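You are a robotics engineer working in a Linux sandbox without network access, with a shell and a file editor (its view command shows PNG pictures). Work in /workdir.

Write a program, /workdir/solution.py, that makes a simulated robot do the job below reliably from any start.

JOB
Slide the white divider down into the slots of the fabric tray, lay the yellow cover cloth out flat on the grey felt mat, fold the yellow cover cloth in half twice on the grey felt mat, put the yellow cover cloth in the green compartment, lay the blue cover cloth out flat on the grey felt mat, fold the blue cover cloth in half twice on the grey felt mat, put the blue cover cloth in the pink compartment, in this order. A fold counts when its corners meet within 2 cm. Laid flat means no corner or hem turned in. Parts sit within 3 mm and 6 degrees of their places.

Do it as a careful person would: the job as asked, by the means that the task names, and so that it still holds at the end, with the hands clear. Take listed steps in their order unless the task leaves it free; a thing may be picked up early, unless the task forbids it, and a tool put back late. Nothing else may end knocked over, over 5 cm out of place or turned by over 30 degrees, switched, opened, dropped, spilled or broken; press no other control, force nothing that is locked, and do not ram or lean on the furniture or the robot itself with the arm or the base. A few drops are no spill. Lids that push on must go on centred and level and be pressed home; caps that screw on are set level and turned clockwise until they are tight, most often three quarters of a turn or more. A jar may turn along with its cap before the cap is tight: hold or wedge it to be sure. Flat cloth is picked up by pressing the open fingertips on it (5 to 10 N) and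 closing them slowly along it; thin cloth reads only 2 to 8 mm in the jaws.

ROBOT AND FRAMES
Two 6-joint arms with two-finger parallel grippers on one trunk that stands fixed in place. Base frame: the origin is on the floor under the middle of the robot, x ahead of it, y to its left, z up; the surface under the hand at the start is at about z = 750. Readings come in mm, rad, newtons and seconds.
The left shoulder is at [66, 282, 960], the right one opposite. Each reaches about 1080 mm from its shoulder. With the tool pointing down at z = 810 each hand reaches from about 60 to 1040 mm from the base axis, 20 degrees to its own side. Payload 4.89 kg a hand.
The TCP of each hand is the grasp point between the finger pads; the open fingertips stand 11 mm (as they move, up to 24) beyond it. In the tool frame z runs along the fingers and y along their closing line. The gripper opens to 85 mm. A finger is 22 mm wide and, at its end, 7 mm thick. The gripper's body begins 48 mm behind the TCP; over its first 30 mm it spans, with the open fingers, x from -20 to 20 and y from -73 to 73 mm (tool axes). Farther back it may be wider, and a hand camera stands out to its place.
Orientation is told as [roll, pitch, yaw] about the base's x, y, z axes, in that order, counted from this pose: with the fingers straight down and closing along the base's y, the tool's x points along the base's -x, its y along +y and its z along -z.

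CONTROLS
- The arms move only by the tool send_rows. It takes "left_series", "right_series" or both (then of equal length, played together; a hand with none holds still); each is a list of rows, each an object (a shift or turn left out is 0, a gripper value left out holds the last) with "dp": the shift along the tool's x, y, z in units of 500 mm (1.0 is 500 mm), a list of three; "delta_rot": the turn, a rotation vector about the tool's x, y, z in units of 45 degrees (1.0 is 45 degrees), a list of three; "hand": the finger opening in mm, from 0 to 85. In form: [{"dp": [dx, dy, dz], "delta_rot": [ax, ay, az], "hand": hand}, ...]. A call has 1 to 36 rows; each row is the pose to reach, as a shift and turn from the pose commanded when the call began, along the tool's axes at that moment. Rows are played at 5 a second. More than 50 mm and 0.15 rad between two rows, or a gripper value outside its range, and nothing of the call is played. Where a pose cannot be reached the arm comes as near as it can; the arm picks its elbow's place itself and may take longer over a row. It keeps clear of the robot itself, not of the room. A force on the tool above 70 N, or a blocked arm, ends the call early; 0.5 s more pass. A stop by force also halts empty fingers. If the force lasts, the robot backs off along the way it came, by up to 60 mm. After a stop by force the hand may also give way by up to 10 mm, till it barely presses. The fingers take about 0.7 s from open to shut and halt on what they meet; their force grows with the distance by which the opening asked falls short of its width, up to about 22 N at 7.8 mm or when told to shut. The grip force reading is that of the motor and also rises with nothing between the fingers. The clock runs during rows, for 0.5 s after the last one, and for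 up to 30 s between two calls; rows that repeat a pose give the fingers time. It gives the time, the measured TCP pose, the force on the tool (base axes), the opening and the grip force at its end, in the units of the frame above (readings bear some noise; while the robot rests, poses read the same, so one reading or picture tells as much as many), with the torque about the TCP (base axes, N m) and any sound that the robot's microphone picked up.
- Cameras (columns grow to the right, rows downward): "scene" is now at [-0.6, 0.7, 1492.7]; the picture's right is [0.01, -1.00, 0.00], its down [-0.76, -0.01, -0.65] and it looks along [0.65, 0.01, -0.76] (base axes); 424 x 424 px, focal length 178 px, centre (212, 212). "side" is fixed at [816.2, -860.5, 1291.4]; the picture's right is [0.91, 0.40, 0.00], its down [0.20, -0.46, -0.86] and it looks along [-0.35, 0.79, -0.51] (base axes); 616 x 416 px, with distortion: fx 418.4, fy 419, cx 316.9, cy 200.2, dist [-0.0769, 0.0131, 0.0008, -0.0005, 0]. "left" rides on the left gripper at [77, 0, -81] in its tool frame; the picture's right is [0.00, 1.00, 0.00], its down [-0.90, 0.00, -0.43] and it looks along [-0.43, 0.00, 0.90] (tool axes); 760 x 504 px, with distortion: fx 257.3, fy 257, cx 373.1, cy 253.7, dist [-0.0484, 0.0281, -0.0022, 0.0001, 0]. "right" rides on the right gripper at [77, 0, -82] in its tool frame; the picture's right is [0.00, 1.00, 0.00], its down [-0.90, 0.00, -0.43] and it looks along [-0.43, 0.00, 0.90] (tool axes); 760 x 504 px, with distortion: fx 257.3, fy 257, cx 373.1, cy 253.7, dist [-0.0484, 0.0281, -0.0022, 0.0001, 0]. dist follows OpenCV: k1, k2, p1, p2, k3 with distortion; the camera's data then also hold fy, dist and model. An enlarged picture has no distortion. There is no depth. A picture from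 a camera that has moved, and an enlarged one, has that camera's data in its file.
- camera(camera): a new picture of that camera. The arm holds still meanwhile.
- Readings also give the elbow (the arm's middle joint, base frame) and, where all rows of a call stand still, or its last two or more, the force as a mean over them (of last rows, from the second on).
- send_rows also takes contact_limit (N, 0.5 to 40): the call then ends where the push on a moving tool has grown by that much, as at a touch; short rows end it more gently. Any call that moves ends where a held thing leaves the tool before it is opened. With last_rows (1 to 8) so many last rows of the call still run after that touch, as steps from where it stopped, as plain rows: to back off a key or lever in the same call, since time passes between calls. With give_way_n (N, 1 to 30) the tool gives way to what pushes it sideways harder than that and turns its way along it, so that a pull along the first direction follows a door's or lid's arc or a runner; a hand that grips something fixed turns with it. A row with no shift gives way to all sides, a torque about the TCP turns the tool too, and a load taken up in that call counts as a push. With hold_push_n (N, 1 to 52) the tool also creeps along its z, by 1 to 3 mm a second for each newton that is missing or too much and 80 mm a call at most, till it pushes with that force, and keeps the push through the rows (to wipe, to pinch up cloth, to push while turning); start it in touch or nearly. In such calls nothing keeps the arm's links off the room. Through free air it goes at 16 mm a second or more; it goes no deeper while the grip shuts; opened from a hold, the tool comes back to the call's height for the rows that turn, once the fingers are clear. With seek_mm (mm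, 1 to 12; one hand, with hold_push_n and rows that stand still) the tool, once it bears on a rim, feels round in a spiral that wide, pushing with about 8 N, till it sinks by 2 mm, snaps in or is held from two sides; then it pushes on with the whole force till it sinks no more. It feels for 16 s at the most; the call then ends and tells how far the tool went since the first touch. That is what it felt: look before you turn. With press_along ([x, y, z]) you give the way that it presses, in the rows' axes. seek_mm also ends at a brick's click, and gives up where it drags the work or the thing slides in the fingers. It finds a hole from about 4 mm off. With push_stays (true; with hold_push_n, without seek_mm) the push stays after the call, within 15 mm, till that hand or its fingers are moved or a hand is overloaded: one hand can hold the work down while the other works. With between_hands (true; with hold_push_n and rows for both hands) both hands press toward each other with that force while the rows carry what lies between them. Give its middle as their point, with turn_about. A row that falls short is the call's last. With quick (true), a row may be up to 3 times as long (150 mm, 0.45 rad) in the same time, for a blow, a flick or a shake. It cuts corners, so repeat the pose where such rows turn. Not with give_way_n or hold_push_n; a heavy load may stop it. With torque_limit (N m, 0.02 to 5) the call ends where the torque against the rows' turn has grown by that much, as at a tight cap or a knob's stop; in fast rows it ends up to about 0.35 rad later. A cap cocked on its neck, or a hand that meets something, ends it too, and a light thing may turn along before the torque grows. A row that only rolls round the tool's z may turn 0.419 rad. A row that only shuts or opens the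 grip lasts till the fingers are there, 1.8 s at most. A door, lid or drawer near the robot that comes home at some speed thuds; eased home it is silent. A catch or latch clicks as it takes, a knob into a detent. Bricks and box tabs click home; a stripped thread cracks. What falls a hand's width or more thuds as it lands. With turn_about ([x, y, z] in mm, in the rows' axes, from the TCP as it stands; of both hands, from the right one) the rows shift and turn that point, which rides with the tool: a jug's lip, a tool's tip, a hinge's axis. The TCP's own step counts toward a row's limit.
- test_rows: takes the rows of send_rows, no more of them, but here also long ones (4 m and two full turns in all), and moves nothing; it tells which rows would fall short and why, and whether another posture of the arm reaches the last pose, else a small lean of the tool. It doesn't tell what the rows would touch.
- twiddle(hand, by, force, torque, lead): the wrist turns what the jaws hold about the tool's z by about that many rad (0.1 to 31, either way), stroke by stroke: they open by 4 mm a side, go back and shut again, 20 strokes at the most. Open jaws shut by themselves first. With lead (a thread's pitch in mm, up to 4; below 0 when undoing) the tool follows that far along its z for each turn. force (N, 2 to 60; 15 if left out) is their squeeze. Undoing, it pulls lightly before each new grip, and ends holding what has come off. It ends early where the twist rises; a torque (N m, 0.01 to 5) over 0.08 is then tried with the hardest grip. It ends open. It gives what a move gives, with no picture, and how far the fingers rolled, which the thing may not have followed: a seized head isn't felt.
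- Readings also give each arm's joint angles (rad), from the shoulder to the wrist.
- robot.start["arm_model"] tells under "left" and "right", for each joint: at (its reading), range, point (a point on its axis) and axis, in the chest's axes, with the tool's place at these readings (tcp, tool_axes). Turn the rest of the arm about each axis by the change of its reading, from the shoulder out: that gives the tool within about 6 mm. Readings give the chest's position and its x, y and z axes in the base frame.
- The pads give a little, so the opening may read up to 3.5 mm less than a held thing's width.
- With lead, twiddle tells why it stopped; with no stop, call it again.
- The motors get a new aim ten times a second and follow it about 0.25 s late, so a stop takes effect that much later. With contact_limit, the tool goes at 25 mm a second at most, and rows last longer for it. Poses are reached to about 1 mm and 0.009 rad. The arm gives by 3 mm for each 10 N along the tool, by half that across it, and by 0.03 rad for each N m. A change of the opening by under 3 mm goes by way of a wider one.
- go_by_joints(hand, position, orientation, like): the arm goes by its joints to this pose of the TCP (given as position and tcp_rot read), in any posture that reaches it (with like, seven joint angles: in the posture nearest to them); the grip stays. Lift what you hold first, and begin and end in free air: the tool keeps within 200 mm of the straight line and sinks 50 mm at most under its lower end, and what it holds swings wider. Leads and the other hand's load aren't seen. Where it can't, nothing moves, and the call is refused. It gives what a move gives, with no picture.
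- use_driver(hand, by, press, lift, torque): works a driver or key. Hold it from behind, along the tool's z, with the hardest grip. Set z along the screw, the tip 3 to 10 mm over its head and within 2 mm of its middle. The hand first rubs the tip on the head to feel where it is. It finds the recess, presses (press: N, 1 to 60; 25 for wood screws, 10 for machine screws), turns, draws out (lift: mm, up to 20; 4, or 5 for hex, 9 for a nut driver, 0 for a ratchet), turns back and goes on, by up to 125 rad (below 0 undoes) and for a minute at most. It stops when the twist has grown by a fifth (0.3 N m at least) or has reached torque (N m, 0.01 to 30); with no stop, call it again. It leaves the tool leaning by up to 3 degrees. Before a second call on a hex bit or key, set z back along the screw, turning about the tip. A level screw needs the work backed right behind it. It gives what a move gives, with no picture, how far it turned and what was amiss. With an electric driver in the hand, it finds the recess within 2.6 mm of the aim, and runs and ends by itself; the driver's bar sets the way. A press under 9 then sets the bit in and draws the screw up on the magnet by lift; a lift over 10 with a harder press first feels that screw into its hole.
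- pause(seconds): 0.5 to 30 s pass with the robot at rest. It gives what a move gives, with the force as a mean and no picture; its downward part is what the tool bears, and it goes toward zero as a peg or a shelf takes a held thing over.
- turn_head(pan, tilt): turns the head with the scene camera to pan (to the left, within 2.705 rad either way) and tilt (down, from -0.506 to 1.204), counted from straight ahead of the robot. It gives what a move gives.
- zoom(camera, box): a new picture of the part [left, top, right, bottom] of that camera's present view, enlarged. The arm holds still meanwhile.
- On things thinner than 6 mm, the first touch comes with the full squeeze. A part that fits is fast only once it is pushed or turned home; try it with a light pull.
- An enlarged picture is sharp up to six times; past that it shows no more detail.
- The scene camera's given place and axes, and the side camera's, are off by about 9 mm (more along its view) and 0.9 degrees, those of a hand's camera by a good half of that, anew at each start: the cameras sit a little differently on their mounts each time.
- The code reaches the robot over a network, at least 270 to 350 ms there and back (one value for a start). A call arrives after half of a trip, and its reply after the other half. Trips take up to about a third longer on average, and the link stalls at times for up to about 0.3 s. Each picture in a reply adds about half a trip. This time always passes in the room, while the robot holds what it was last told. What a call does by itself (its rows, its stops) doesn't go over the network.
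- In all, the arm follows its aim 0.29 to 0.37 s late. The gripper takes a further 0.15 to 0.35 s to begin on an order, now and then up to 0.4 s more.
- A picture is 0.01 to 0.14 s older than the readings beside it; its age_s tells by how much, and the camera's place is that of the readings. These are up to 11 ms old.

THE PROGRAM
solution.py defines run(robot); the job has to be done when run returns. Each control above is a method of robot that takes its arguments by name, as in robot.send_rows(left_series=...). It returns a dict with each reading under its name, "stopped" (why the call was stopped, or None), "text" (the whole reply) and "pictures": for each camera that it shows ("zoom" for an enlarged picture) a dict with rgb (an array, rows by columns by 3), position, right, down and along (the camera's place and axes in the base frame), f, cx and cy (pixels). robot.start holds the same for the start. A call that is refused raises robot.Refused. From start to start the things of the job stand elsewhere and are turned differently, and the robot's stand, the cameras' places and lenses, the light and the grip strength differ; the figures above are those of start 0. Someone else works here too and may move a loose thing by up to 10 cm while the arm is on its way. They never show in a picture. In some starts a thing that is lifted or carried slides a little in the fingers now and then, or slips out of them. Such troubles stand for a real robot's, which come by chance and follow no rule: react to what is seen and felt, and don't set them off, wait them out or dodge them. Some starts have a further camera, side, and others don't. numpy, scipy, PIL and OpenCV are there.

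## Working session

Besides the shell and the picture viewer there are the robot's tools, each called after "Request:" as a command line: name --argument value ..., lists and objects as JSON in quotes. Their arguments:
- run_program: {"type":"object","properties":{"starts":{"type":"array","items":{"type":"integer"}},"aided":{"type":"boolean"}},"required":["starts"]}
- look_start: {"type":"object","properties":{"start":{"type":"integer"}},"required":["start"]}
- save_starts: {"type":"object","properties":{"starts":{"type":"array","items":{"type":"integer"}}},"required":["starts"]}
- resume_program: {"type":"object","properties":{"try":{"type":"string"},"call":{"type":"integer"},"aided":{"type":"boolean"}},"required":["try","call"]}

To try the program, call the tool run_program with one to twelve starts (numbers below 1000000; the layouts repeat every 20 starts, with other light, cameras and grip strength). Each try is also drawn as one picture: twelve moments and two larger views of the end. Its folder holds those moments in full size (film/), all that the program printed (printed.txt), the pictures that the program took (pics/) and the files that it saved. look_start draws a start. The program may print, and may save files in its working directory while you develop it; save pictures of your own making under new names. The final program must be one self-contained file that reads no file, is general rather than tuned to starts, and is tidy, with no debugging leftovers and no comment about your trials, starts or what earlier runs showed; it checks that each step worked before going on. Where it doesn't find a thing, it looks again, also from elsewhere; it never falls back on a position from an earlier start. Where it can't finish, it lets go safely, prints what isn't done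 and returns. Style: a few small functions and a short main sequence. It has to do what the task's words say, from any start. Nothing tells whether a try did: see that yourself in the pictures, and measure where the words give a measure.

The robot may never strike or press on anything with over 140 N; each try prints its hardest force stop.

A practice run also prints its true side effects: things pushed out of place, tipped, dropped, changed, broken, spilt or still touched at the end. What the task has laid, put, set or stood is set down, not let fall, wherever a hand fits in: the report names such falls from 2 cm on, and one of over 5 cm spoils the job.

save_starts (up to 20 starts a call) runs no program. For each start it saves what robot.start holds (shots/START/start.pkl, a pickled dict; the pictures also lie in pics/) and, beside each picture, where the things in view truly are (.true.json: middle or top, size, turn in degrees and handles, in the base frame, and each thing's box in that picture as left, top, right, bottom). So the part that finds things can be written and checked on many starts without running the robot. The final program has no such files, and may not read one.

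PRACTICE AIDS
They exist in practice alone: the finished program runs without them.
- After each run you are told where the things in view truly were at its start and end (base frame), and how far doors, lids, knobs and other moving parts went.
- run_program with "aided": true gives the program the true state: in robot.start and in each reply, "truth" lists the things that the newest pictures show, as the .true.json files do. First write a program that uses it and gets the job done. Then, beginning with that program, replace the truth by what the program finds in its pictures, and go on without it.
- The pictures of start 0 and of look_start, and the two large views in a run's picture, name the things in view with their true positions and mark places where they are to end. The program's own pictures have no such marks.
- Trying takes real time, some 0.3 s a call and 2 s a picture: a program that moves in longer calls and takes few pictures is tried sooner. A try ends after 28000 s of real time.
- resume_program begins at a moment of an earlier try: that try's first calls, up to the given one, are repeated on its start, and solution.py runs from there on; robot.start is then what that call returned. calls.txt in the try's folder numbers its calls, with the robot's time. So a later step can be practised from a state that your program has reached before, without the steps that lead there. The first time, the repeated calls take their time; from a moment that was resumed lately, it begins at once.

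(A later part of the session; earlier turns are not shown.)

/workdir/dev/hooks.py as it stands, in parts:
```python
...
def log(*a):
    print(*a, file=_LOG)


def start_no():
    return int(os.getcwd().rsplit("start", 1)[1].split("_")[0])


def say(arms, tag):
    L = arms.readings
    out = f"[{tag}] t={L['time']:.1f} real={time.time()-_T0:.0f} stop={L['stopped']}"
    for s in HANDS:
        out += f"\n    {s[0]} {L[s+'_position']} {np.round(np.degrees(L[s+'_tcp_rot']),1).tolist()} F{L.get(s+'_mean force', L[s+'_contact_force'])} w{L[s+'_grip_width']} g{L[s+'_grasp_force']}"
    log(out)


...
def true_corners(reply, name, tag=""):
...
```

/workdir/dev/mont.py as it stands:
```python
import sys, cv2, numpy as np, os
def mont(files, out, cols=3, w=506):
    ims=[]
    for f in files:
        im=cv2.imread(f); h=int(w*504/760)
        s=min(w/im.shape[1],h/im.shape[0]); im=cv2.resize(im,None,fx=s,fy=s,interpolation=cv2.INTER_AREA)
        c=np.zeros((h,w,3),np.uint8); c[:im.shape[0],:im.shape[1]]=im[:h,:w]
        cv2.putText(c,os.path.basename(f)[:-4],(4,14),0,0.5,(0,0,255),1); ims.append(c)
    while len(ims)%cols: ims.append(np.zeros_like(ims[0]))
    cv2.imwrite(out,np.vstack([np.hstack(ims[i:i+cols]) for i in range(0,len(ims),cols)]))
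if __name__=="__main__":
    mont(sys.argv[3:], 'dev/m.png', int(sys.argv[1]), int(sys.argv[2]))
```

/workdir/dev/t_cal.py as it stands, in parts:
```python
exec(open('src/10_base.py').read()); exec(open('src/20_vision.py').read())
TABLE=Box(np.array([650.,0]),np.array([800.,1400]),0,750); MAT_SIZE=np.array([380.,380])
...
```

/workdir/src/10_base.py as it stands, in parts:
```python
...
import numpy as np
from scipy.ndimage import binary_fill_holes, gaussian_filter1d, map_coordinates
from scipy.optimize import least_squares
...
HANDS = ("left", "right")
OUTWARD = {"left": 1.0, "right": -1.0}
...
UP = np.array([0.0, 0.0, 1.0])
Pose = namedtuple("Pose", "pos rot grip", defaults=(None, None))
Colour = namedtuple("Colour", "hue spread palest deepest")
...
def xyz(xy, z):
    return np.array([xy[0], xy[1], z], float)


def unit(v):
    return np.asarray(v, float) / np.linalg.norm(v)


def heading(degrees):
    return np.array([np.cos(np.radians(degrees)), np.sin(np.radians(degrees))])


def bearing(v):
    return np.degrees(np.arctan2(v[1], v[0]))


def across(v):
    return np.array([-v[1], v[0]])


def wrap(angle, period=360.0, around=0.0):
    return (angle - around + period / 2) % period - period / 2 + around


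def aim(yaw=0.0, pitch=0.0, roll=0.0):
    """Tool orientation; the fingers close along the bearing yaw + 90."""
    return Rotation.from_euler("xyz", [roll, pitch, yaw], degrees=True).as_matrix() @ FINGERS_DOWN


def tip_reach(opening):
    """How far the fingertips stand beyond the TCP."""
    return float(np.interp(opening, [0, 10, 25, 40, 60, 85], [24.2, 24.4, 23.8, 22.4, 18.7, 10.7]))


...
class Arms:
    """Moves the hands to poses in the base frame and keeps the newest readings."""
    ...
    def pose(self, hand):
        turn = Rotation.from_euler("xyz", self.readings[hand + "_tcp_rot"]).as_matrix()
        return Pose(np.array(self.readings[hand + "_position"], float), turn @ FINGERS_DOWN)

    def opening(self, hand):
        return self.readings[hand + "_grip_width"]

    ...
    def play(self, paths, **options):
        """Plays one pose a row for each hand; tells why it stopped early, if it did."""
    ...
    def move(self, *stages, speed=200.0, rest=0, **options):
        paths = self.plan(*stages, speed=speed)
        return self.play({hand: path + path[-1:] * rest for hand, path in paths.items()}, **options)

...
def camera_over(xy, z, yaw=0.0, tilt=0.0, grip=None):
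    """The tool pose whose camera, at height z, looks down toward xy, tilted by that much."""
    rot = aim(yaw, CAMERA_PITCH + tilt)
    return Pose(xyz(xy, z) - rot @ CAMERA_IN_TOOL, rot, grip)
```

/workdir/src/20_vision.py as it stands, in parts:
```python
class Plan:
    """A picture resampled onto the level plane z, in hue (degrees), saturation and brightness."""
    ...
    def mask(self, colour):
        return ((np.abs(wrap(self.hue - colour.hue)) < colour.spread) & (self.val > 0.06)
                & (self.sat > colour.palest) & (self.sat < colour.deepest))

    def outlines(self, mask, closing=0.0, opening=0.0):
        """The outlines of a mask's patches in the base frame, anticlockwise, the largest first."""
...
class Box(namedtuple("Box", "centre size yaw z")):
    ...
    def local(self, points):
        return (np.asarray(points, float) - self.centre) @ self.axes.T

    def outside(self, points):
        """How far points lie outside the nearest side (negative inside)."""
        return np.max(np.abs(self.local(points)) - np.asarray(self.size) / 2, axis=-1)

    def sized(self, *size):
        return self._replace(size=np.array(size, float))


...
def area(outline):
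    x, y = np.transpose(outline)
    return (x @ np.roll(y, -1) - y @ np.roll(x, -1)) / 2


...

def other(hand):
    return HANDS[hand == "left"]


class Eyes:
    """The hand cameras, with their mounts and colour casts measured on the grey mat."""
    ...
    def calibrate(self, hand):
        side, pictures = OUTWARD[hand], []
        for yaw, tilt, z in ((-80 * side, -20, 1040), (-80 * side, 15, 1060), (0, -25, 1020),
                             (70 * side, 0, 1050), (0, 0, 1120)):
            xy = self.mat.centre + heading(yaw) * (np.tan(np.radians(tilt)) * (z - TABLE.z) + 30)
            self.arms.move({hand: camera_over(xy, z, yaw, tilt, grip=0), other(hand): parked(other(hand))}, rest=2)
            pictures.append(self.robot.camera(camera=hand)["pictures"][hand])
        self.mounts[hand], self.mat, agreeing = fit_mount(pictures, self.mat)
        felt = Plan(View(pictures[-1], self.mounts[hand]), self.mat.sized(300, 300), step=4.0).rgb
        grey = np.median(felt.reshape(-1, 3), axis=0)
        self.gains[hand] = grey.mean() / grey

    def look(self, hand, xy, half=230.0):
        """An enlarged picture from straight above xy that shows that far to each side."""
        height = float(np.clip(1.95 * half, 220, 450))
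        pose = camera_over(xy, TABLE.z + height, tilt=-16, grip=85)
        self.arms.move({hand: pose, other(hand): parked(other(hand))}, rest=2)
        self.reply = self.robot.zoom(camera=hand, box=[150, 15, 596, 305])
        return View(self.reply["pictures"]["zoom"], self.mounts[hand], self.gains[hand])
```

```bash
cd /workdir; ls runs/007_start0/pics; cat runs/007_start0/pics/*zoom*.json | tail -40 | head -60; python3 dev/mont.py 2 600 $(ls runs/007_start0/pics/*zoom*.png | tail -1) start0/pics/000_right.png
```

```text
000_left.json
000_left.png
000_right.json
000_right.png
000_scene.json
000_scene.png
000_side.json
000_side.png
010_zoom.json
010_zoom.png
016_zoom.json
016_zoom.png
024_zoom.json
024_zoom.png
{"position": [-0.6, 0.7, 1492.7], "right": [0.0081, -1.0, 0.0], "down": [-0.7637, -0.0062, -0.6456], "along": [0.6456, 0.0053, -0.7637], "f": 538.8, "cx": 218.1, "cy": 248.3, "age_s": 0.032}{"position": [-0.6, 0.7, 1492.7], "right": [0.0081, -1.0, 0.0], "down": [-0.7637, -0.0062, -0.6456], "along": [0.6456, 0.0053, -0.7637], "f": 538.8, "cx": 218.1, "cy": 248.3, "age_s": 0.049}{"position": [668.0, -19.2, 1094.5], "right": [-0.0211, 0.9997, 0.0115], "down": [0.9881, 0.0225, -0.1524], "along": [-0.1526, 0.0081, -0.9882], "f": 445.0, "cx": 376.6, "cy": 411.7, "age_s": 0.037}
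```

View /workdir/dev/m.png

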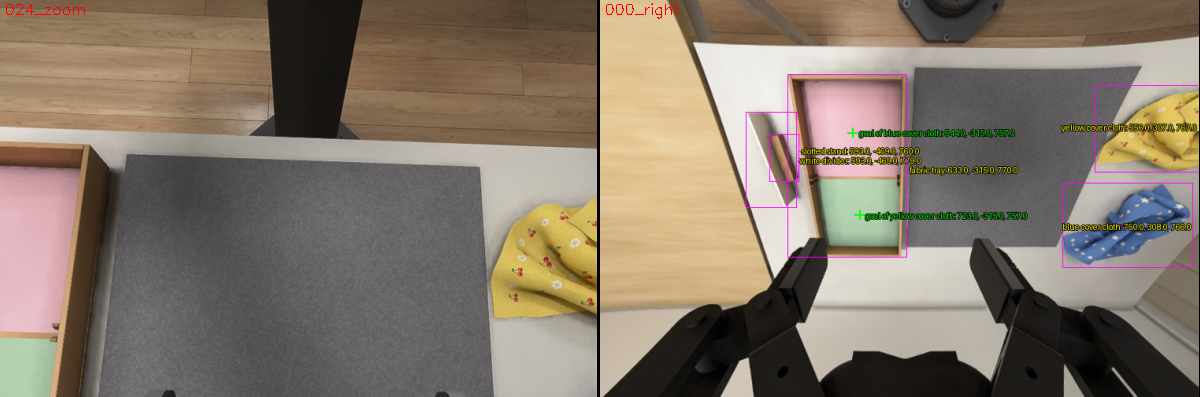

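```bash
cd /workdir; cat > src/40_cloth.py <<'EOF'


# ---------------------------------------------------------------- seeing a cloth

CLOTH_SIDE = 250.0
Corner = namedtuple("Corner", "tip inward angle bend index")


def cloth_outline(view, colour, region):
    """The outline of the largest patch of that colour, a point each millimetre, or None."""
    plan = Plan(view, region)
    found = plan.outlines(plan.mask(colour), closing=9, opening=3)
    if not found or area(found[0]) < 3000:
        return None
    ring = gaussian_filter1d(found[0], 1.0, axis=0, mode="wrap")
    ring = np.vstack([ring, ring[:1]])
    run = np.r_[0, np.cumsum(np.linalg.norm(np.diff(ring, axis=0), axis=1))]
    return np.transpose([np.interp(np.arange(0, run[-1]), run, ring[:, k]) for k in (0, 1)])


def side_from(outline, index, way):
    """Direction of the outline as it leaves a point, and how far it strays from a line."""
    points = outline[(index + way * np.arange(5, 36)) % len(outline)]
    middle = points.mean(0)
    direction = np.linalg.svd(points - middle)[2][0]
    direction *= np.sign(direction @ (points[-1] - points[0]))
    return middle, direction, np.std((points - middle) @ across(direction))


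def corners_of(outline):
    """The outline's outward corners."""
    ahead, behind = np.roll(outline, -14, 0) - outline, np.roll(outline, 14, 0) - outline
    angles = np.degrees(np.arctan2(ahead[:, 0] * behind[:, 1] - ahead[:, 1] * behind[:, 0],
                                   np.sum(ahead * behind, 1))) % 360
    corners = []
    for index in np.flatnonzero((angles < 145) & (angles == minimum_filter1d(angles, 25, mode="wrap"))):
        (_, first, bend_a), (_, second, bend_b) = (side_from(outline, index, way) for way in (1, -1))
        angle = (bearing(second) - bearing(first)) % 360
        if angle < 150:
            inward = heading(bearing(first) + angle / 2)
            corners.append(Corner(outline[index] - inward, inward, angle, max(bend_a, bend_b), index))
    return corners


def trueness(corner):
    """Near 1 for what looks like one of the cloth's own corners lying free."""
    return np.exp(-((corner.angle - 88) / 25) ** 2 - (corner.bend / 2.0) ** 2)


# ---------------------------------------------------------------- handling a cloth

PINCH_OPENING = 30.0
PINCH_DEPTH = 21.0
SHUT_REACH = tip_reach(0)


def level_of(xy, mat):
    return mat.z + 1.5 if mat.outside(xy) < 0 else TABLE.z


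def pinch_pose(corner, mat, near_yaw=0.0):
    """Open fingers just over the cloth, closing along the corner's middle line."""
    xy = corner.tip + PINCH_DEPTH * corner.inward
    yaw = wrap(bearing(corner.inward) - 90, 180, near_yaw)
    return Pose(xyz(xy, level_of(xy, mat) + tip_reach(PINCH_OPENING) + 2), aim(yaw), PINCH_OPENING)


def raised(poses, by):
    return {hand: pose._replace(pos=pose.pos + by * UP) for hand, pose in poses.items()}


def pinch(arms, poses):
    """Presses the fingertips on the cloth, shuts them and lifts a little; tells if all hold."""
    if arms.move(raised(poses, 80)) or arms.move(poses, speed=120, contact_limit=None):
        return False
    openings = [PINCH_OPENING] * 3 + list(np.arange(PINCH_OPENING - 8, 0, -8)) + [0, 0, 0]
    arms.play({hand: [poses[hand]._replace(grip=opening) for opening in openings] for hand in poses}, hold_push_n=7)
    arms.move({hand: Pose(pose.pos + 15 * UP, pose.rot, 0) for hand, pose in poses.items()}, speed=100, rest=1)
    return all(holds(arms, hand) for hand in poses)


def holds(arms, hand):
    return 0.6 < arms.opening(hand) < 14


def let_go(arms, hands, opening=30.0):
    arms.move({hand: Pose(None, None, opening) for hand in hands}, rest=3)
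    arms.move({hand: Pose(arms.commanded[hand].pos + 80 * UP) for hand in hands}, speed=120)


def turned(rot, degrees):
    return Rotation.from_euler("z", degrees, degrees=True).as_matrix() @ rot


def drag_out(arms, ends, way, run, rise):
    """Lowers hanging cloth on a slope so that it trails behind the hands, and lets go."""
    back = np.r_[-run * np.asarray(way), rise]
    arms.move({hand: pose._replace(pos=pose.pos + back) for hand, pose in ends.items()}, rest=5)
    arms.move(ends, speed=110, rest=1)
    let_go(arms, ends)


def draw_onto_mat(arms, mat, corner):
    """Takes one corner and draws the cloth out across the mat."""
    hand = HANDS[corner.tip[1] < mat.centre[1]]
    way = heading(-90 * OUTWARD[hand])
    turn = wrap(bearing(way) - bearing(-corner.inward))
    start = pinch_pose(corner, mat, -turn / 2)
    if not pinch(arms, {hand: start}):
        return let_go(arms, [hand])
    arms.move({hand: Pose(start.pos + 370 * UP)})
    end = Pose(xyz(mat.centre + 140 * way, mat.z + SHUT_REACH + 6), turned(start.rot, turn))
    drag_out(arms, {hand: end}, way, 380, 360)


def stretch(arms):
    """Parts the hands until the cloth between them is nearly taut; gives their distance."""
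    gap = np.linalg.norm(arms.commanded["left"].pos - arms.commanded["right"].pos)
    start = dict(arms.commanded)
    steps = np.arange(2.5, (1.42 * CLOTH_SIDE - gap) / 2, 2.5)
    arms.play({hand: [start[hand]._replace(pos=start[hand].pos + [0, OUTWARD[hand] * step, 0]) for step in steps]
               for hand in HANDS}, contact_limit=1.5)
    return arms.commanded["left"].pos[1] - arms.commanded["right"].pos[1]


def spread(arms, mat, pair, middle):
    """Takes the cloth at two corners, pulls it taut and lays it out on the mat."""
    corners = dict(zip(HANDS, sorted(pair, key=lambda corner: -corner.tip[1])))
    line = corners["left"].tip - corners["right"].tip
    turn = 90 - bearing(line)
    way = np.array([np.sign(across(line) @ (middle - corners["left"].tip)), 0.0])
    starts = {hand: pinch_pose(corner, mat, -turn / 2) for hand, corner in corners.items()}
    if not pinch(arms, starts):
        return let_go(arms, HANDS)
    gap = np.linalg.norm(starts["left"].pos - starts["right"].pos)
    rots = {hand: turned(start.rot, turn) for hand, start in starts.items()}

    def abreast(x, gap, z):
        return {hand: Pose(np.array([x, mat.centre[1] + OUTWARD[hand] * gap / 2, z]), rots[hand], 0) for hand in HANDS}

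    head = mat.centre[0] + way[0] * (CLOTH_SIDE / 2 - 5)
    arms.move(raised({hand: arms.commanded[hand] for hand in HANDS}, 200),
              abreast(head - 300 * way[0], gap - 10, mat.z + SHUT_REACH + 296), rest=4)
    gap = stretch(arms)
    say(arms, f"stretched {gap:.0f}")
    drag_out(arms, abreast(head, gap - 10, mat.z + SHUT_REACH + 6), way, 300, 290)


def best_pair(outline, corners):
    def merit(pair):
        a, b = pair
        span = np.linalg.norm(a.tip - b.tip)
        along = min((a.index - b.index) % len(outline), (b.index - a.index) % len(outline))
        return (trueness(a) + trueness(b) + min(span / CLOTH_SIDE, 1) + np.exp(-((along - CLOTH_SIDE) / 30) ** 2)
                - 3 * (span > 1.08 * CLOTH_SIDE) - 5 * (span < 130))
    return max(itertools.combinations(corners, 2), key=merit)
EOF
sed -i 's/from scipy.ndimage import binary_fill_holes, gaussian_filter1d, map_coordinates/from scipy.ndimage import gaussian_filter1d, minimum_filter1d/' src/10_base.py
sed -i 's/, speed=120, contact_limit=None)/, speed=120)/' src/40_cloth.py
cat >> dev/hooks.py <<'EOF'


_N = [0]
def draw(view, region, outline, corners, chosen, tag, tc=None):
    plan = Plan(view, region)
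    im = np.ascontiguousarray(np.clip(plan.rgb, 0, 255).astype(np.uint8)[..., ::-1])
    def px(p):
        q = (region.local(p) - plan.first) / plan.step
        return int(round(q[1])), int(round(q[0]))
    if outline is not None:
        for p in outline[::4]:
            cv2.circle(im, px(p), 0, (0, 255, 0), -1)
    for c in corners:
        col = (0, 0, 255) if any(c is d for d in chosen) else (255, 255, 0)
        cv2.line(im, px(c.tip), px(c.tip + 21 * c.inward), col, 1)
        cv2.putText(im, f"{c.angle:.0f}/{trueness(c):.1f}", px(c.tip - 14 * c.inward + [3, -20]), 0, 0.4, col, 1)
    if tc is not None:
        for i, p in enumerate(tc):
            cv2.circle(im, px(p[:2]), 4, (255, 0, 255), 1)
            cv2.putText(im, str(i), px(p[:2] + [-4, 4]), 0, 0.35, (255, 0, 255), 1)
    _N[0] += 1
    cv2.putText(im, f"{start_no()}: {tag}", (4, 16), 0, 0.55, (0, 0, 255), 2)
    cv2.imwrite(f"v{_N[0]:02d}.png", im)
    with open(f"v{_N[0]:02d}.pkl", "wb") as f:
        pickle.dump(dict(view=view.__dict__, region=tuple(region), tc=tc, tag=tag), f)
EOF
cat > dev/exp.py <<'EOF'

COLOURS = {"yellow": Colour(48, 14, 0.36, 1.01), "blue": Colour(217, 25, 0.26, 1.01)}

@guarded
def run(robot):
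    a = Arms(robot)
    eyes = Eyes(a)
    mat = eyes.mat
    log("mat", mat); say(a, "calibrated")
    name = ["yellow", "blue"][start_no() % 2]
    xy = {"yellow": (556, 307), "blue": (750, 308)}[name]
    region = Box(np.array(xy, float), np.array([400., 400]), 0, 750)
    view = eyes.look("left", xy, 200)
    o = cloth_outline(view, COLOURS[name], region); cs = corners_of(o)
    c = max((c for c in cs if min(abs(mat.outside(c.tip + d * c.inward)) for d in (0, 21, 42)) > 10), key=trueness)
    draw(view, region, o, cs, [c], "heap", true_corners(eyes.reply, name, "heap"))
    draw_onto_mat(a, mat, c)
    say(a, "drawn")
    for i in range(4):
        region = mat.sized(460, 460)
        view = eyes.look("right", mat.centre)
        o = cloth_outline(view, COLOURS[name], region); cs = corners_of(o)
        pair = best_pair(o, cs)
        draw(view, region, o, cs, pair, f"look {i} A={area(o)/1000:.1f}", true_corners(eyes.reply, name, f"look {i}"))
        if i < 3:
            spread(a, mat, pair, o.mean(0))
            say(a, "spread")
EOF
cat > dev/build.sh <<'EOF'
#!/bin/bash
cd /workdir; cat src/[1-8]*.py dev/hooks.py ${1:-dev/exp.py} > solution.py; python3 -m py_compile solution.py
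EOF
chmod +x dev/build.sh; dev/build.sh
cat > dev/sheet.py <<'EOF'
import sys, glob, cv2, numpy as np, re
# sheet.py RUN SIZE [starts] [first last]
run, size = sys.argv[1], int(sys.argv[2])
dirs = sorted(glob.glob(f"runs/{run}_start*"), key=lambda d: int(re.search(r"start(\d+)", d).group(1)))
if len(sys.argv) > 3 and sys.argv[3] != "all":
    dirs = [f"runs/{run}_start{k}" for k in sys.argv[3].split(",")]
lo, hi = (int(sys.argv[4]), int(sys.argv[5])) if len(sys.argv) > 5 else (0, 99)
wrapc = int(sys.argv[6]) if len(sys.argv) > 6 else 0
rows = [[cv2.resize(cv2.imread(f), (size, size), interpolation=cv2.INTER_AREA) for f in sorted(glob.glob(d + "/v*.png"))[lo:hi]] for d in dirs]
if wrapc:
    flat = sum(rows, []); rows = [flat[i:i + wrapc] for i in range(0, len(flat), wrapc)]
n = max(map(len, rows))
cv2.imwrite("dev/m.png", np.vstack([np.hstack(r + [np.zeros((size, size, 3), np.uint8)] * (n - len(r))) for r in rows]))
EOF
```

```text
(no output)
```

Request:
run_program --starts '[0,1]' --aided true

```text
start 0: the program ran to its end; ended at 47 s after 22 calls; force stops 0; side effects: none; picture: runs/010_start0/film.png
truly, at the start (base frame, mm): white divider middle [593.0, -469.0, 779.0], turned 9.0 degrees; yellow cover cloth middle [556.0, 307.0, 767.0], its own corners [[517.0, 301.0, 752.0], [540.0, 397.0, 751.0], [505.0, 247.0, 774.0], [600.0, 181.0, 751.0]], 27% lying open; grey felt mat top [625.0, -15.0, 754.0], turned -90.0 degrees; green compartment top [723.0, -315.0, 757.0], turned -90.0 degrees; blue cover cloth middle [750.0, 308.0, 766.0], its own corners [[645.0, 335.0, 751.0], [712.0, 268.0, 751.0], [785.0, 182.0, 751.0], [804.0, 389.0, 751.0]], 35% lying open; pink compartment top [544.0, -315.0, 757.0], turned -90.0 degrees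; fabric tray middle [633.0, -315.0, 770.0], turned -90.0 degrees; slotted stand middle [593.0, -469.0, 760.0], turned -81.0 degrees; light switch rocker middle [1036.0, 200.0, 1143.0], turned to 7.0 degrees (shut -7.0, open 7.0)
truly, at the end (base frame, mm): white divider middle [593.0, -469.0, 779.0], turned 9.0 degrees; yellow cover cloth middle [556.0, 307.0, 767.0], its own corners [[517.0, 301.0, 752.0], [540.0, 397.0, 751.0], [505.0, 247.0, 774.0], [600.0, 181.0, 751.0]], 27% lying open; grey felt mat top [625.0, -15.0, 754.0], turned -90.0 degrees; green compartment top [723.0, -315.0, 757.0], turned -90.0 degrees; blue cover cloth middle [750.0, 308.0, 766.0], its own corners [[645.0, 335.0, 751.0], [712.0, 268.0, 751.0], [785.0, 182.0, 751.0], [804.0, 389.0, 751.0]], 35% lying open; pink compartment top [544.0, -315.0, 757.0], turned -90.0 degrees; fabric tray middle [633.0, -315.0, 770.0], turned -90.0 degrees; slotted stand middle [593.0, -469.0, 760.0], turned -81.0 degrees; light switch rocker middle [1036.0, 200.0, 1143.0], turned to 7.0 degrees (shut -7.0, open 7.0)
truly, parts that move: light switch rocker turns from -7 (shut) to 7 (open) degrees: 7 at the start, 7 to 7 on the way, 7 at the end

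start 1: the program ran to its end; ended at 46 s after 22 calls; force stops 0; side effects: none; picture: runs/010_start1/film.png
truly, at the start (base frame, mm): white divider middle [688.0, -492.0, 779.0], turned -10.0 degrees; yellow cover cloth middle [556.0, 307.0, 767.0], its own corners [[517.0, 301.0, 752.0], [539.0, 397.0, 751.0], [505.0, 247.0, 774.0], [600.0, 182.0, 751.0]], 27% lying open; grey felt mat top [625.0, -15.0, 754.0], turned -90.0 degrees; green compartment top [723.0, -315.0, 757.0], turned -90.0 degrees; blue cover cloth middle [750.0, 308.0, 766.0], its own corners [[645.0, 336.0, 751.0], [712.0, 268.0, 751.0], [785.0, 183.0, 751.0], [804.0, 389.0, 751.0]], 35% lying open; pink compartment top [544.0, -315.0, 757.0], turned -90.0 degrees; fabric tray middle [633.0, -315.0, 770.0], turned -90.0 degrees; slotted stand middle [688.0, -492.0, 760.0], turned -100.0 degrees
truly, at the end (base frame, mm): white divider middle [688.0, -492.0, 779.0], turned -10.0 degrees; yellow cover cloth middle [556.0, 307.0, 767.0], its own corners [[517.0, 301.0, 752.0], [539.0, 397.0, 751.0], [505.0, 247.0, 774.0], [600.0, 182.0, 751.0]], 27% lying open; grey felt mat top [625.0, -15.0, 754.0], turned -90.0 degrees; green compartment top [723.0, -315.0, 757.0], turned -90.0 degrees; blue cover cloth middle [750.0, 308.0, 766.0], its own corners [[645.0, 336.0, 751.0], [712.0, 268.0, 751.0], [785.0, 183.0, 751.0], [804.0, 389.0, 751.0]], 35% lying open; pink compartment top [544.0, -315.0, 757.0], turned -90.0 degrees; fabric tray middle [633.0, -315.0, 770.0], turned -90.0 degrees; light switch rocker middle [1035.0, 200.0, 1143.0], turned to 7.0 degrees (shut -7.0, open 7.0); slotted stand middle [688.0, -492.0, 760.0], turned -100.0 degrees; door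 lever middle [1072.0, 662.0, 1021.0], turned to -0.0 degrees (shut 0.0, open 40.0)
truly, parts that move: light switch rocker turns from -7 (shut) to 7 (open) degrees: 7 at the start, 7 to 7 on the way, 7 at the end; door lever turns from 0 (shut) to 40 (open) degrees: -0 at the start, -0 to -0 on the way, -0 at the end
```

```bash
cd /workdir; cat runs/010_start0/log.txt; python3 dev/sheet.py 010 500 all 0 9 2
```

```text
   !! call 3 send_rows stopped=None :: left hand out of reach, approached as far as the arm can: row 5 (row 5: joint 3 at its end (1 is at the shoulder); short by 14.0 mm and 0.07 rad)
   !! call 9 send_rows stopped=None :: left hand out of reach, approached as far as the arm can: row 12 (row 12: joint 3 at its end (1 is at the shoulder); short by 5.0 mm and 0.035 rad)
   !! call 13 send_rows stopped=None :: right hand out of reach, approached as far as the arm can: row 6 (row 6: joint 3 at its end (1 is at the shoulder); short by 10.0 mm and 0.052 rad)
mat Box(centre=array([625.54174065, -14.92502533]), size=array([380., 380.]), yaw=np.float64(-0.22512302763124065), z=np.float64(751.8489839524688))
[calibrated] t=42.0 real=48 stop=None
    l [580.3, 340.1, 1020.6] [0.0, -0.1, -0.2] F[0.3, 0.05, 0.06] w0.0 g18.5
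    r [688.5, -15.3, 1013.2] [0.0, 25.3, 0.0] F[-0.15, 0.01, 0.13] w0.1 g17.6
   TRUTH heap yellow [[517, 301, 752], [540, 397, 751], [505, 247, 774], [600, 181, 751]] 0.27 top 800.0 sides [99, 156, 118, 146]
Traceback (most recent call last):
  File "solution.py", line 600, in run
    fn(Logged(robot))
    ~~^^^^^^^^^^^^^^^
  File "solution.py", line 645, in run
    draw_onto_mat(a, mat, c)
    ~~~~~~~~~~~~~^^^^^^^^^^^
  File "solution.py", line 487, in draw_onto_mat
    hand = HANDS[corner.tip[1] < mat.centre[1]]
           ~~~~~^^^^^^^^^^^^^^^^^^^^^^^^^^^^^^^
TypeError: tuple indices must be integers or slices, not numpy.bool
```

View /workdir/dev/m.png

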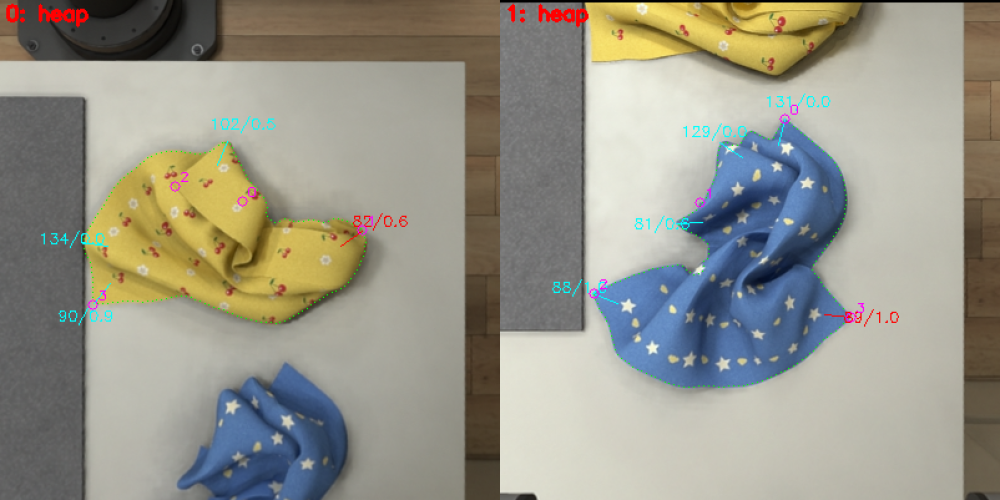

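```bash
cd /workdir; cat > dev/reach.py <<'EOF'
exec(open('/workdir/src/10_base.py').read())
def slack(hand, pose):
    """mm of reach left (approx)"""
    s = OUTWARD[hand]
    base = np.array([60., 420*s, 960])
    w2 = pose.pos - 242*pose.rot[:,2] - base
    r = np.hypot(*w2[:2]); 
    phi = np.arctan2(w2[1], w2[0]) + s*np.arcsin(134/r)
    fwd = np.array([np.cos(phi), np.sin(phi), 0]); n = np.cross(UP, fwd)
    a5 = unit(np.cross(n, pose.rot[:,2])); 
    if a5 @ fwd < 0: a5 = -a5
    w1 = w2 - 100*a5
    return 817 - np.hypot(w1@fwd, w1[2])
if __name__=="__main__":
    c=np.array([625.,-15])
    print(slack("right", Pose(np.array([776.3,151.6,855.7]),aim(-20))))
    for hand in HANDS:
        s=OUTWARD[hand]
        for yaw,tilt,z in ((-80*s,-20,1040),(-80*s,15,1060),(0,-25,1020),(70*s,0,1050),(0,0,1120),(-80*s,-20,1020),(80*s,15,1040),(0,-10,1100),(0,5,1020),(-60*s,-5,1000),(80*s,-20,1020)):
            xy = c + heading(yaw) * (np.tan(np.radians(tilt)) * (z - 750) + 30)
            print(hand,yaw,tilt,z,round(slack(hand,camera_over(xy,z,yaw,tilt))))
        print('look',round(slack(hand,camera_over(c,1198,0,-16))))
EOF
python3 dev/reach.py
```

```text
-1.232830308698226
left -80.0 -20 1040 160
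left -80.0 15 1060 -55
left 0 -25 1020 191
left 70.0 0 1050 212
left 0 0 1120 4
left -80.0 -20 1020 161
left 80.0 15 1040 271
left 0 -10 1100 80
left 0 5 1020 7
left -60.0 -5 1000 57
left 80.0 -20 1020 191
look 23
right 80.0 -20 1040 177
right 80.0 15 1060 -33
right 0 -25 1020 208
right -70.0 0 1050 222
right 0 0 1120 18
right 80.0 -20 1020 179
right -80.0 15 1040 277
right 0 -10 1100 95
right 0 5 1020 21
right 60.0 -5 1000 76
right -80.0 -20 1020 208
look 37
```

```bash
cd /workdir; python3 - <<'EOF'
s=open('src/20_vision.py').read()
s=s.replace('''((-80 * side, -20, 1040), (-80 * side, 15, 1060), (0, -25, 1020),
                             (70 * side, 0, 1050), (0, 0, 1120)):''','''((-80 * side, -20, 1040), (0, -25, 1020), (0, -10, 1100),
                             (80 * side, 15, 1040), (90 * side, -16, 1160)):''')
s=s.replace("TABLE.z + height, tilt=-16, grip=85)","TABLE.z + height, 90 * OUTWARD[hand], -16, grip=85)")
s=s.replace('''def other(hand):''','''def hand_for(xy):
    return "left" if xy[1] > 0 else "right"


def other(hand):''')
open('src/20_vision.py','w').write(s)
s=open('src/40_cloth.py').read()
s=s.replace("HANDS[corner.tip[1] < mat.centre[1]]","hand_for(corner.tip)")
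s=s.replace('''    xy = corner.tip + PINCH_DEPTH * corner.inward
''','''    footprint = np.outer([-21, -21, 21, 21], corner.inward) + np.outer([-11, 11, -11, 11], across(corner.inward))
    places = [corner.tip + depth * corner.inward for depth in np.arange(PINCH_DEPTH, 70, 3)]
    xy = next((xy for xy in places if abs(np.sign(mat.outside(xy + footprint) - 1).sum()) == 4), places[0])
''')
open('src/40_cloth.py','w').write(s)
s=open('dev/exp.py').read()
s=s.replace("max((c for c in cs if min(abs(mat.outside(c.tip + d * c.inward)) for d in (0, 21, 42)) > 10), key=trueness)","max(cs, key=trueness)")
open('dev/exp.py','w').write(s)
EOF
dev/build.sh
```

```text
(no output)
```

Request:
run_program --starts '[0,1]' --aided true

```text
start 0: the program ran to its end; ended at 170 s after 61 calls; force stops 0; side effects: none; picture: runs/011_start0/film.png
truly, at the start (base frame, mm): white divider middle [593.0, -469.0, 779.0], turned 9.0 degrees; yellow cover cloth middle [556.0, 307.0, 767.0], its own corners [[517.0, 301.0, 752.0], [540.0, 397.0, 751.0], [505.0, 247.0, 774.0], [600.0, 181.0, 751.0]], 27% lying open; grey felt mat top [625.0, -15.0, 754.0], turned -90.0 degrees; green compartment top [723.0, -315.0, 757.0], turned -90.0 degrees; blue cover cloth middle [750.0, 308.0, 766.0], its own corners [[645.0, 335.0, 751.0], [712.0, 268.0, 751.0], [785.0, 182.0, 751.0], [804.0, 389.0, 751.0]], 35% lying open; pink compartment top [544.0, -315.0, 757.0], turned -90.0 degrees; fabric tray middle [633.0, -315.0, 770.0], turned -90.0 degrees; slotted stand middle [593.0, -469.0, 760.0], turned -81.0 degrees; light switch rocker middle [1036.0, 200.0, 1143.0], turned to 7.0 degrees (shut -7.0, open 7.0)
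truly, at the end (base frame, mm): white divider middle [593.0, -469.0, 779.0], turned 9.0 degrees; yellow cover cloth middle [672.0, 6.0, 758.0], its own corners [[723.0, 97.0, 755.0], [609.0, 172.0, 755.0], [514.0, -73.0, 755.0], [757.0, -148.0, 755.0]], 80% lying open; grey felt mat top [625.0, -15.0, 754.0], turned -90.0 degrees; green compartment top [723.0, -315.0, 757.0], turned -90.0 degrees; blue cover cloth middle [750.0, 308.0, 766.0], its own corners [[645.0, 335.0, 751.0], [712.0, 268.0, 751.0], [785.0, 182.0, 751.0], [804.0, 389.0, 751.0]], 35% lying open; pink compartment top [544.0, -315.0, 757.0], turned -90.0 degrees; fabric tray middle [633.0, -315.0, 770.0], turned -90.0 degrees
truly, parts that move: light switch rocker turns from -7 (shut) to 7 (open) degrees: 7 at the start, 7 to 7 on the way, 7 at the end

start 1: the program ran to its end; ended at 174 s after 61 calls; force stops 0; side effects: none; picture: runs/011_start1/film.png
truly, at the start (base frame, mm): white divider middle [688.0, -492.0, 779.0], turned -10.0 degrees; yellow cover cloth middle [556.0, 307.0, 767.0], its own corners [[517.0, 301.0, 752.0], [539.0, 397.0, 751.0], [505.0, 247.0, 774.0], [600.0, 182.0, 751.0]], 27% lying open; grey felt mat top [625.0, -15.0, 754.0], turned -90.0 degrees; green compartment top [723.0, -315.0, 757.0], turned -90.0 degrees; blue cover cloth middle [750.0, 308.0, 766.0], its own corners [[645.0, 336.0, 751.0], [712.0, 268.0, 751.0], [785.0, 183.0, 751.0], [804.0, 389.0, 751.0]], 35% lying open; pink compartment top [544.0, -315.0, 757.0], turned -90.0 degrees; fabric tray middle [633.0, -315.0, 770.0], turned -90.0 degrees; slotted stand middle [688.0, -492.0, 760.0], turned -100.0 degrees
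truly, at the end (base frame, mm): white divider middle [688.0, -492.0, 779.0], turned -10.0 degrees; yellow cover cloth middle [556.0, 307.0, 767.0], its own corners [[517.0, 301.0, 752.0], [539.0, 397.0, 751.0], [505.0, 247.0, 774.0], [600.0, 182.0, 751.0]], 27% lying open; grey felt mat top [625.0, -15.0, 754.0], turned -90.0 degrees; green compartment top [723.0, -315.0, 757.0], turned -90.0 degrees; blue cover cloth middle [599.0, -46.0, 755.0], its own corners [[725.0, -188.0, 755.0], [743.0, 80.0, 765.0], [477.0, 97.0, 760.0], [473.0, -144.0, 755.0]], 97% lying open; pink compartment top [544.0, -315.0, 757.0], turned -90.0 degrees; fabric tray middle [633.0, -315.0, 770.0], turned -90.0 degrees
truly, parts that move: light switch rocker turns from -7 (shut) to 7 (open) degrees: 7 at the start, 7 to 7 on the way, 7 at the end; door lever turns from 0 (shut) to 40 (open) degrees: -0 at the start, -0 to -0 on the way, -0 at the end
```

```bash
cd /workdir; cat runs/011_start[01]/log.txt; python3 dev/sheet.py 011 320
```

```text
mat Box(centre=array([625.50741522, -15.04832123]), size=array([380., 380.]), yaw=np.float64(-0.10231540937841008), z=np.float64(753.1097270400682))
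[calibrated] t=39.5 real=46 stop=None
    l [581.0, 339.8, 1020.0] [-0.1, -0.2, 0.3] F[0.1, -0.2, -0.15] w0.0 g17.7
    r [624.2, 9.7, 1066.3] [0.1, 9.6, -89.7] F[0.02, 0.2, 0.41] w0.2 g17.5
   TRUTH heap yellow [[517, 301, 752], [540, 397, 751], [505, 247, 774], [600, 181, 751]] 0.27 top 800.0 sides [99, 156, 118, 146]
[drawn] t=75.5 real=135 stop=None
    l [626.9, -154.9, 861.0] [-0.1, 0.3, 0.2] F[0.3, 0.0, 0.6] w29.8 g0.0
    r [579.6, -339.0, 1018.7] [0.1, -0.2, -0.1] F[-0.6, 0.3, 0.6] w0.2 g17.7
   TRUTH look 0 yellow [[692, 31, 755], [571, 163, 755], [599, 33, 755], [642, -157, 755]] 0.41 top 790.0 sides [179, 133, 195, 195]
   !! call 39 send_rows stopped=stopped in row 7 (left hand): the force on the tool changed by as much as was asked; the commanded pose now lies on the row's line, as far along as the tool got :: stopped in row 7 (left hand): the force on the tool changed by as much as was asked; the commanded pose now lies on the row's line, as far along as the tool got
[stretched 228] t=105.3 real=210 stop=stopped in row 7 (left hand): the force on the tool changed by as much as was asked; the commanded pose now lies on the row's line, as far along as the tool got
    l [447.0, 98.4, 1071.8] [-0.3, 0.2, -56.9] F[1.1, -1.9, -0.6] w6.4 g4.1
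    r [446.5, -129.3, 1070.4] [-0.1, 0.5, 24.1] F[0.4, 2.0, 0.1] w2.7 g21.3
[spread] t=117.7 real=241 stop=None
    l [746.5, 96.3, 863.6] [0.1, -0.1, -56.9] F[-0.4, 0.8, 0.7] w30.6 g0.1
    r [747.0, -123.1, 864.8] [-0.2, 0.0, 24.5] F[-0.3, 0.1, -0.4] w30.1 g0.1
   TRUTH look 1 yellow [[724, 99, 755], [607, 177, 755], [511, -76, 755], [758, -147, 755]] 0.78 top 774.0 sides [141, 271, 257, 248]
   !! call 49 send_rows stopped=stopped in row 2 (left hand): the held thing left the tool; the commanded pose is now the measured one :: stopped in row 2 (left hand): the held thing left the tool; the commanded pose is now the measured one
[spread] t=144.6 real=285 stop=None
    l [530.0, -66.9, 869.1] [0.0, -0.1, 115.5] F[-1.3, -1.1, -0.3] w30.0 g0.0
    r [753.0, -139.3, 868.6] [-0.3, 0.2, 18.4] F[0.9, 0.9, 0.4] w29.4 g0.1
   TRUTH look 2 yellow [[723, 96, 755], [607, 175, 755], [516, -76, 755], [757, -148, 755]] 0.79 top 774.0 sides [140, 267, 252, 246]
   !! call 57 send_rows stopped=stopped in row 2 (right hand): the held thing left the tool; the commanded pose is now the measured one :: stopped in row 2 (right hand): the held thing left the tool; the commanded pose is now the measured one
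[spread] t=165.8 real=314 stop=None
    l [619.0, 153.0, 870.3] [-0.1, 0.2, 25.3] F[0.1, 0.1, -0.7] w30.0 g0.2
    r [533.7, -69.3, 870.6] [0.0, 0.2, -66.5] F[0.3, 1.1, -0.3] w30.1 g0.0
   TRUTH look 3 yellow [[723, 97, 755], [609, 172, 755], [514, -73, 755], [757, -148, 755]] 0.8 top 775.0 sides [136, 263, 254, 247]
mat Box(centre=array([625.05871506, -15.63793716]), size=array([380., 380.]), yaw=np.float64(-0.08213926416247536), z=np.float64(752.3235001332707))
[calibrated] t=38.9 real=46 stop=None
    l [580.6, 339.2, 1020.0] [0.0, 0.1, 0.2] F[0.1, 0.31, -0.01] w0.2 g17.1
    r [624.5, 9.7, 1066.8] [0.0, 9.5, -90.0] F[-0.1, 0.16, 0.26] w0.0 g15.5
   TRUTH heap blue [[645, 336, 751], [712, 268, 751], [785, 183, 751], [804, 389, 751]] 0.35 top 803.0 sides [95, 112, 207, 168]
[drawn] t=77.0 real=138 stop=None
    l [627.3, -155.3, 861.0] [0.1, -0.2, 0.0] F[0.5, 0.2, -0.8] w30.3 g0.0
    r [579.5, -340.4, 1019.8] [0.1, 0.0, -0.3] F[0.1, 0.8, 0.5] w0.0 g14.8
   TRUTH look 0 blue [[652, 9, 755], [598, 182, 761], [532, 60, 775], [627, -171, 755]] 0.58 top 799.0 sides [181, 139, 251, 182]
   !! call 39 send_rows stopped=stopped in row 5 (right hand): the force on the tool changed by as much as was asked; the commanded pose now lies on the row's line, as far along as the tool got :: stopped in row 5 (right hand): the force on the tool changed by as much as was asked; the commanded pose now lies on the row's line, as far along as the tool got
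[stretched 222] t=106.2 real=214 stop=stopped in row 5 (right hand): the force on the tool changed by as much as was asked; the commanded pose now lies on the row's line, as far along as the tool got
    l [805.7, 95.2, 1067.2] [0.1, 0.3, 26.3] F[-0.5, -2.3, 0.0] w2.0 g20.6
    r [805.4, -127.3, 1068.3] [0.1, 0.2, -24.9] F[0.1, 1.1, 0.4] w2.8 g20.5
[spread] t=118.5 real=243 stop=None
    l [504.4, 92.6, 863.1] [-0.1, -0.1, 25.8] F[-0.5, -0.7, 0.2] w30.1 g0.1
    r [504.6, -121.6, 863.3] [0.0, 0.2, -24.8] F[-0.1, 0.8, -0.4] w30.5 g0.1
   TRUTH look 1 blue [[751, -170, 755], [764, 104, 765], [501, 105, 775], [503, -131, 755]] 0.98 top 775.0 sides [274, 263, 237, 251]
   !! call 49 send_rows stopped=stopped in row 2 (right hand): the held thing left the tool; the commanded pose is now the measured one :: stopped in row 2 (right hand): the held thing left the tool; the commanded pose is now the measured one
[spread] t=144.8 real=288 stop=None
    l [510.2, -140.1, 867.9] [-0.1, 0.3, -27.2] F[0.0, -0.4, 0.6] w30.2 g0.1
    r [736.3, -157.1, 868.3] [0.0, -0.1, 40.6] F[-0.1, 0.6, -0.9] w30.3 g0.1
   TRUTH look 2 blue [[740, -177, 755], [754, 90, 765], [486, 101, 766], [488, -139, 755]] 0.98 top 774.0 sides [268, 268, 240, 255]
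   !! call 57 send_rows stopped=stopped in row 2 (left hand): the held thing left the tool; the commanded pose is now the measured one :: stopped in row 2 (left hand): the held thing left the tool; the commanded pose is now the measured one
[spread] t=169.6 real=329 stop=None
    l [496.0, 88.9, 868.5] [0.0, 0.1, 43.6] F[-0.4, 0.7, 0.0] w30.0 g0.1
    r [481.5, -133.9, 867.7] [0.1, -0.2, -63.9] F[0.5, -0.1, 0.4] w30.4 g0.0
   TRUTH look 3 blue [[725, -188, 755], [743, 80, 765], [477, 97, 760], [473, -144, 755]] 0.97 top 777.0 sides [269, 267, 241, 256]
```

View /workdir/dev/m.png

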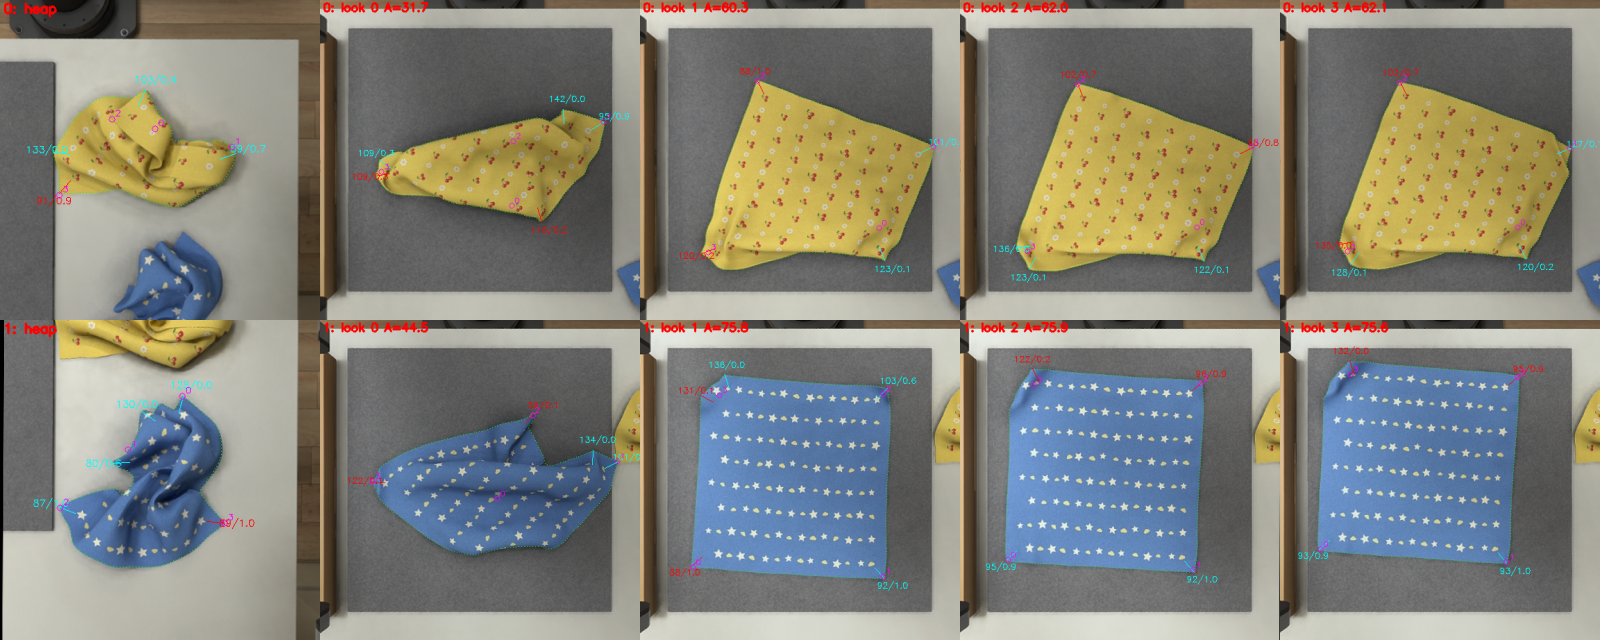

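```bash
cd /workdir; ls runs/011_start1/pics | grep zoom | grep png; python3 dev/mont.py 2 760 $(ls runs/011_start1/pics/*zoom.png | sed -n '3p;5p') $(ls runs/011_start0/pics/*zoom.png | sed -n '3p;5p'); cat runs/011_start1/calls.txt | sed -n 40,62p
```

```text
028_zoom.png
044_zoom.png
061_zoom.png
072_zoom.png
082_zoom.png
40 108.5 s send_rows
41 114.1 s send_rows
42 116.5 s send_rows
43 118.5 s send_rows
44 122.3 s send_rows
45 122.7 s zoom
46 128.0 s send_rows
47 130.0 s send_rows
48 139.0 s send_rows
49 140.4 s send_rows
50 142.8 s send_rows
51 144.8 s send_rows
52 150.3 s send_rows
53 150.6 s zoom
54 154.1 s send_rows
55 156.1 s send_rows
56 163.7 s send_rows
57 165.1 s send_rows
58 167.6 s send_rows
59 169.6 s send_rows
60 173.2 s send_rows
61 173.5 s zoom
```

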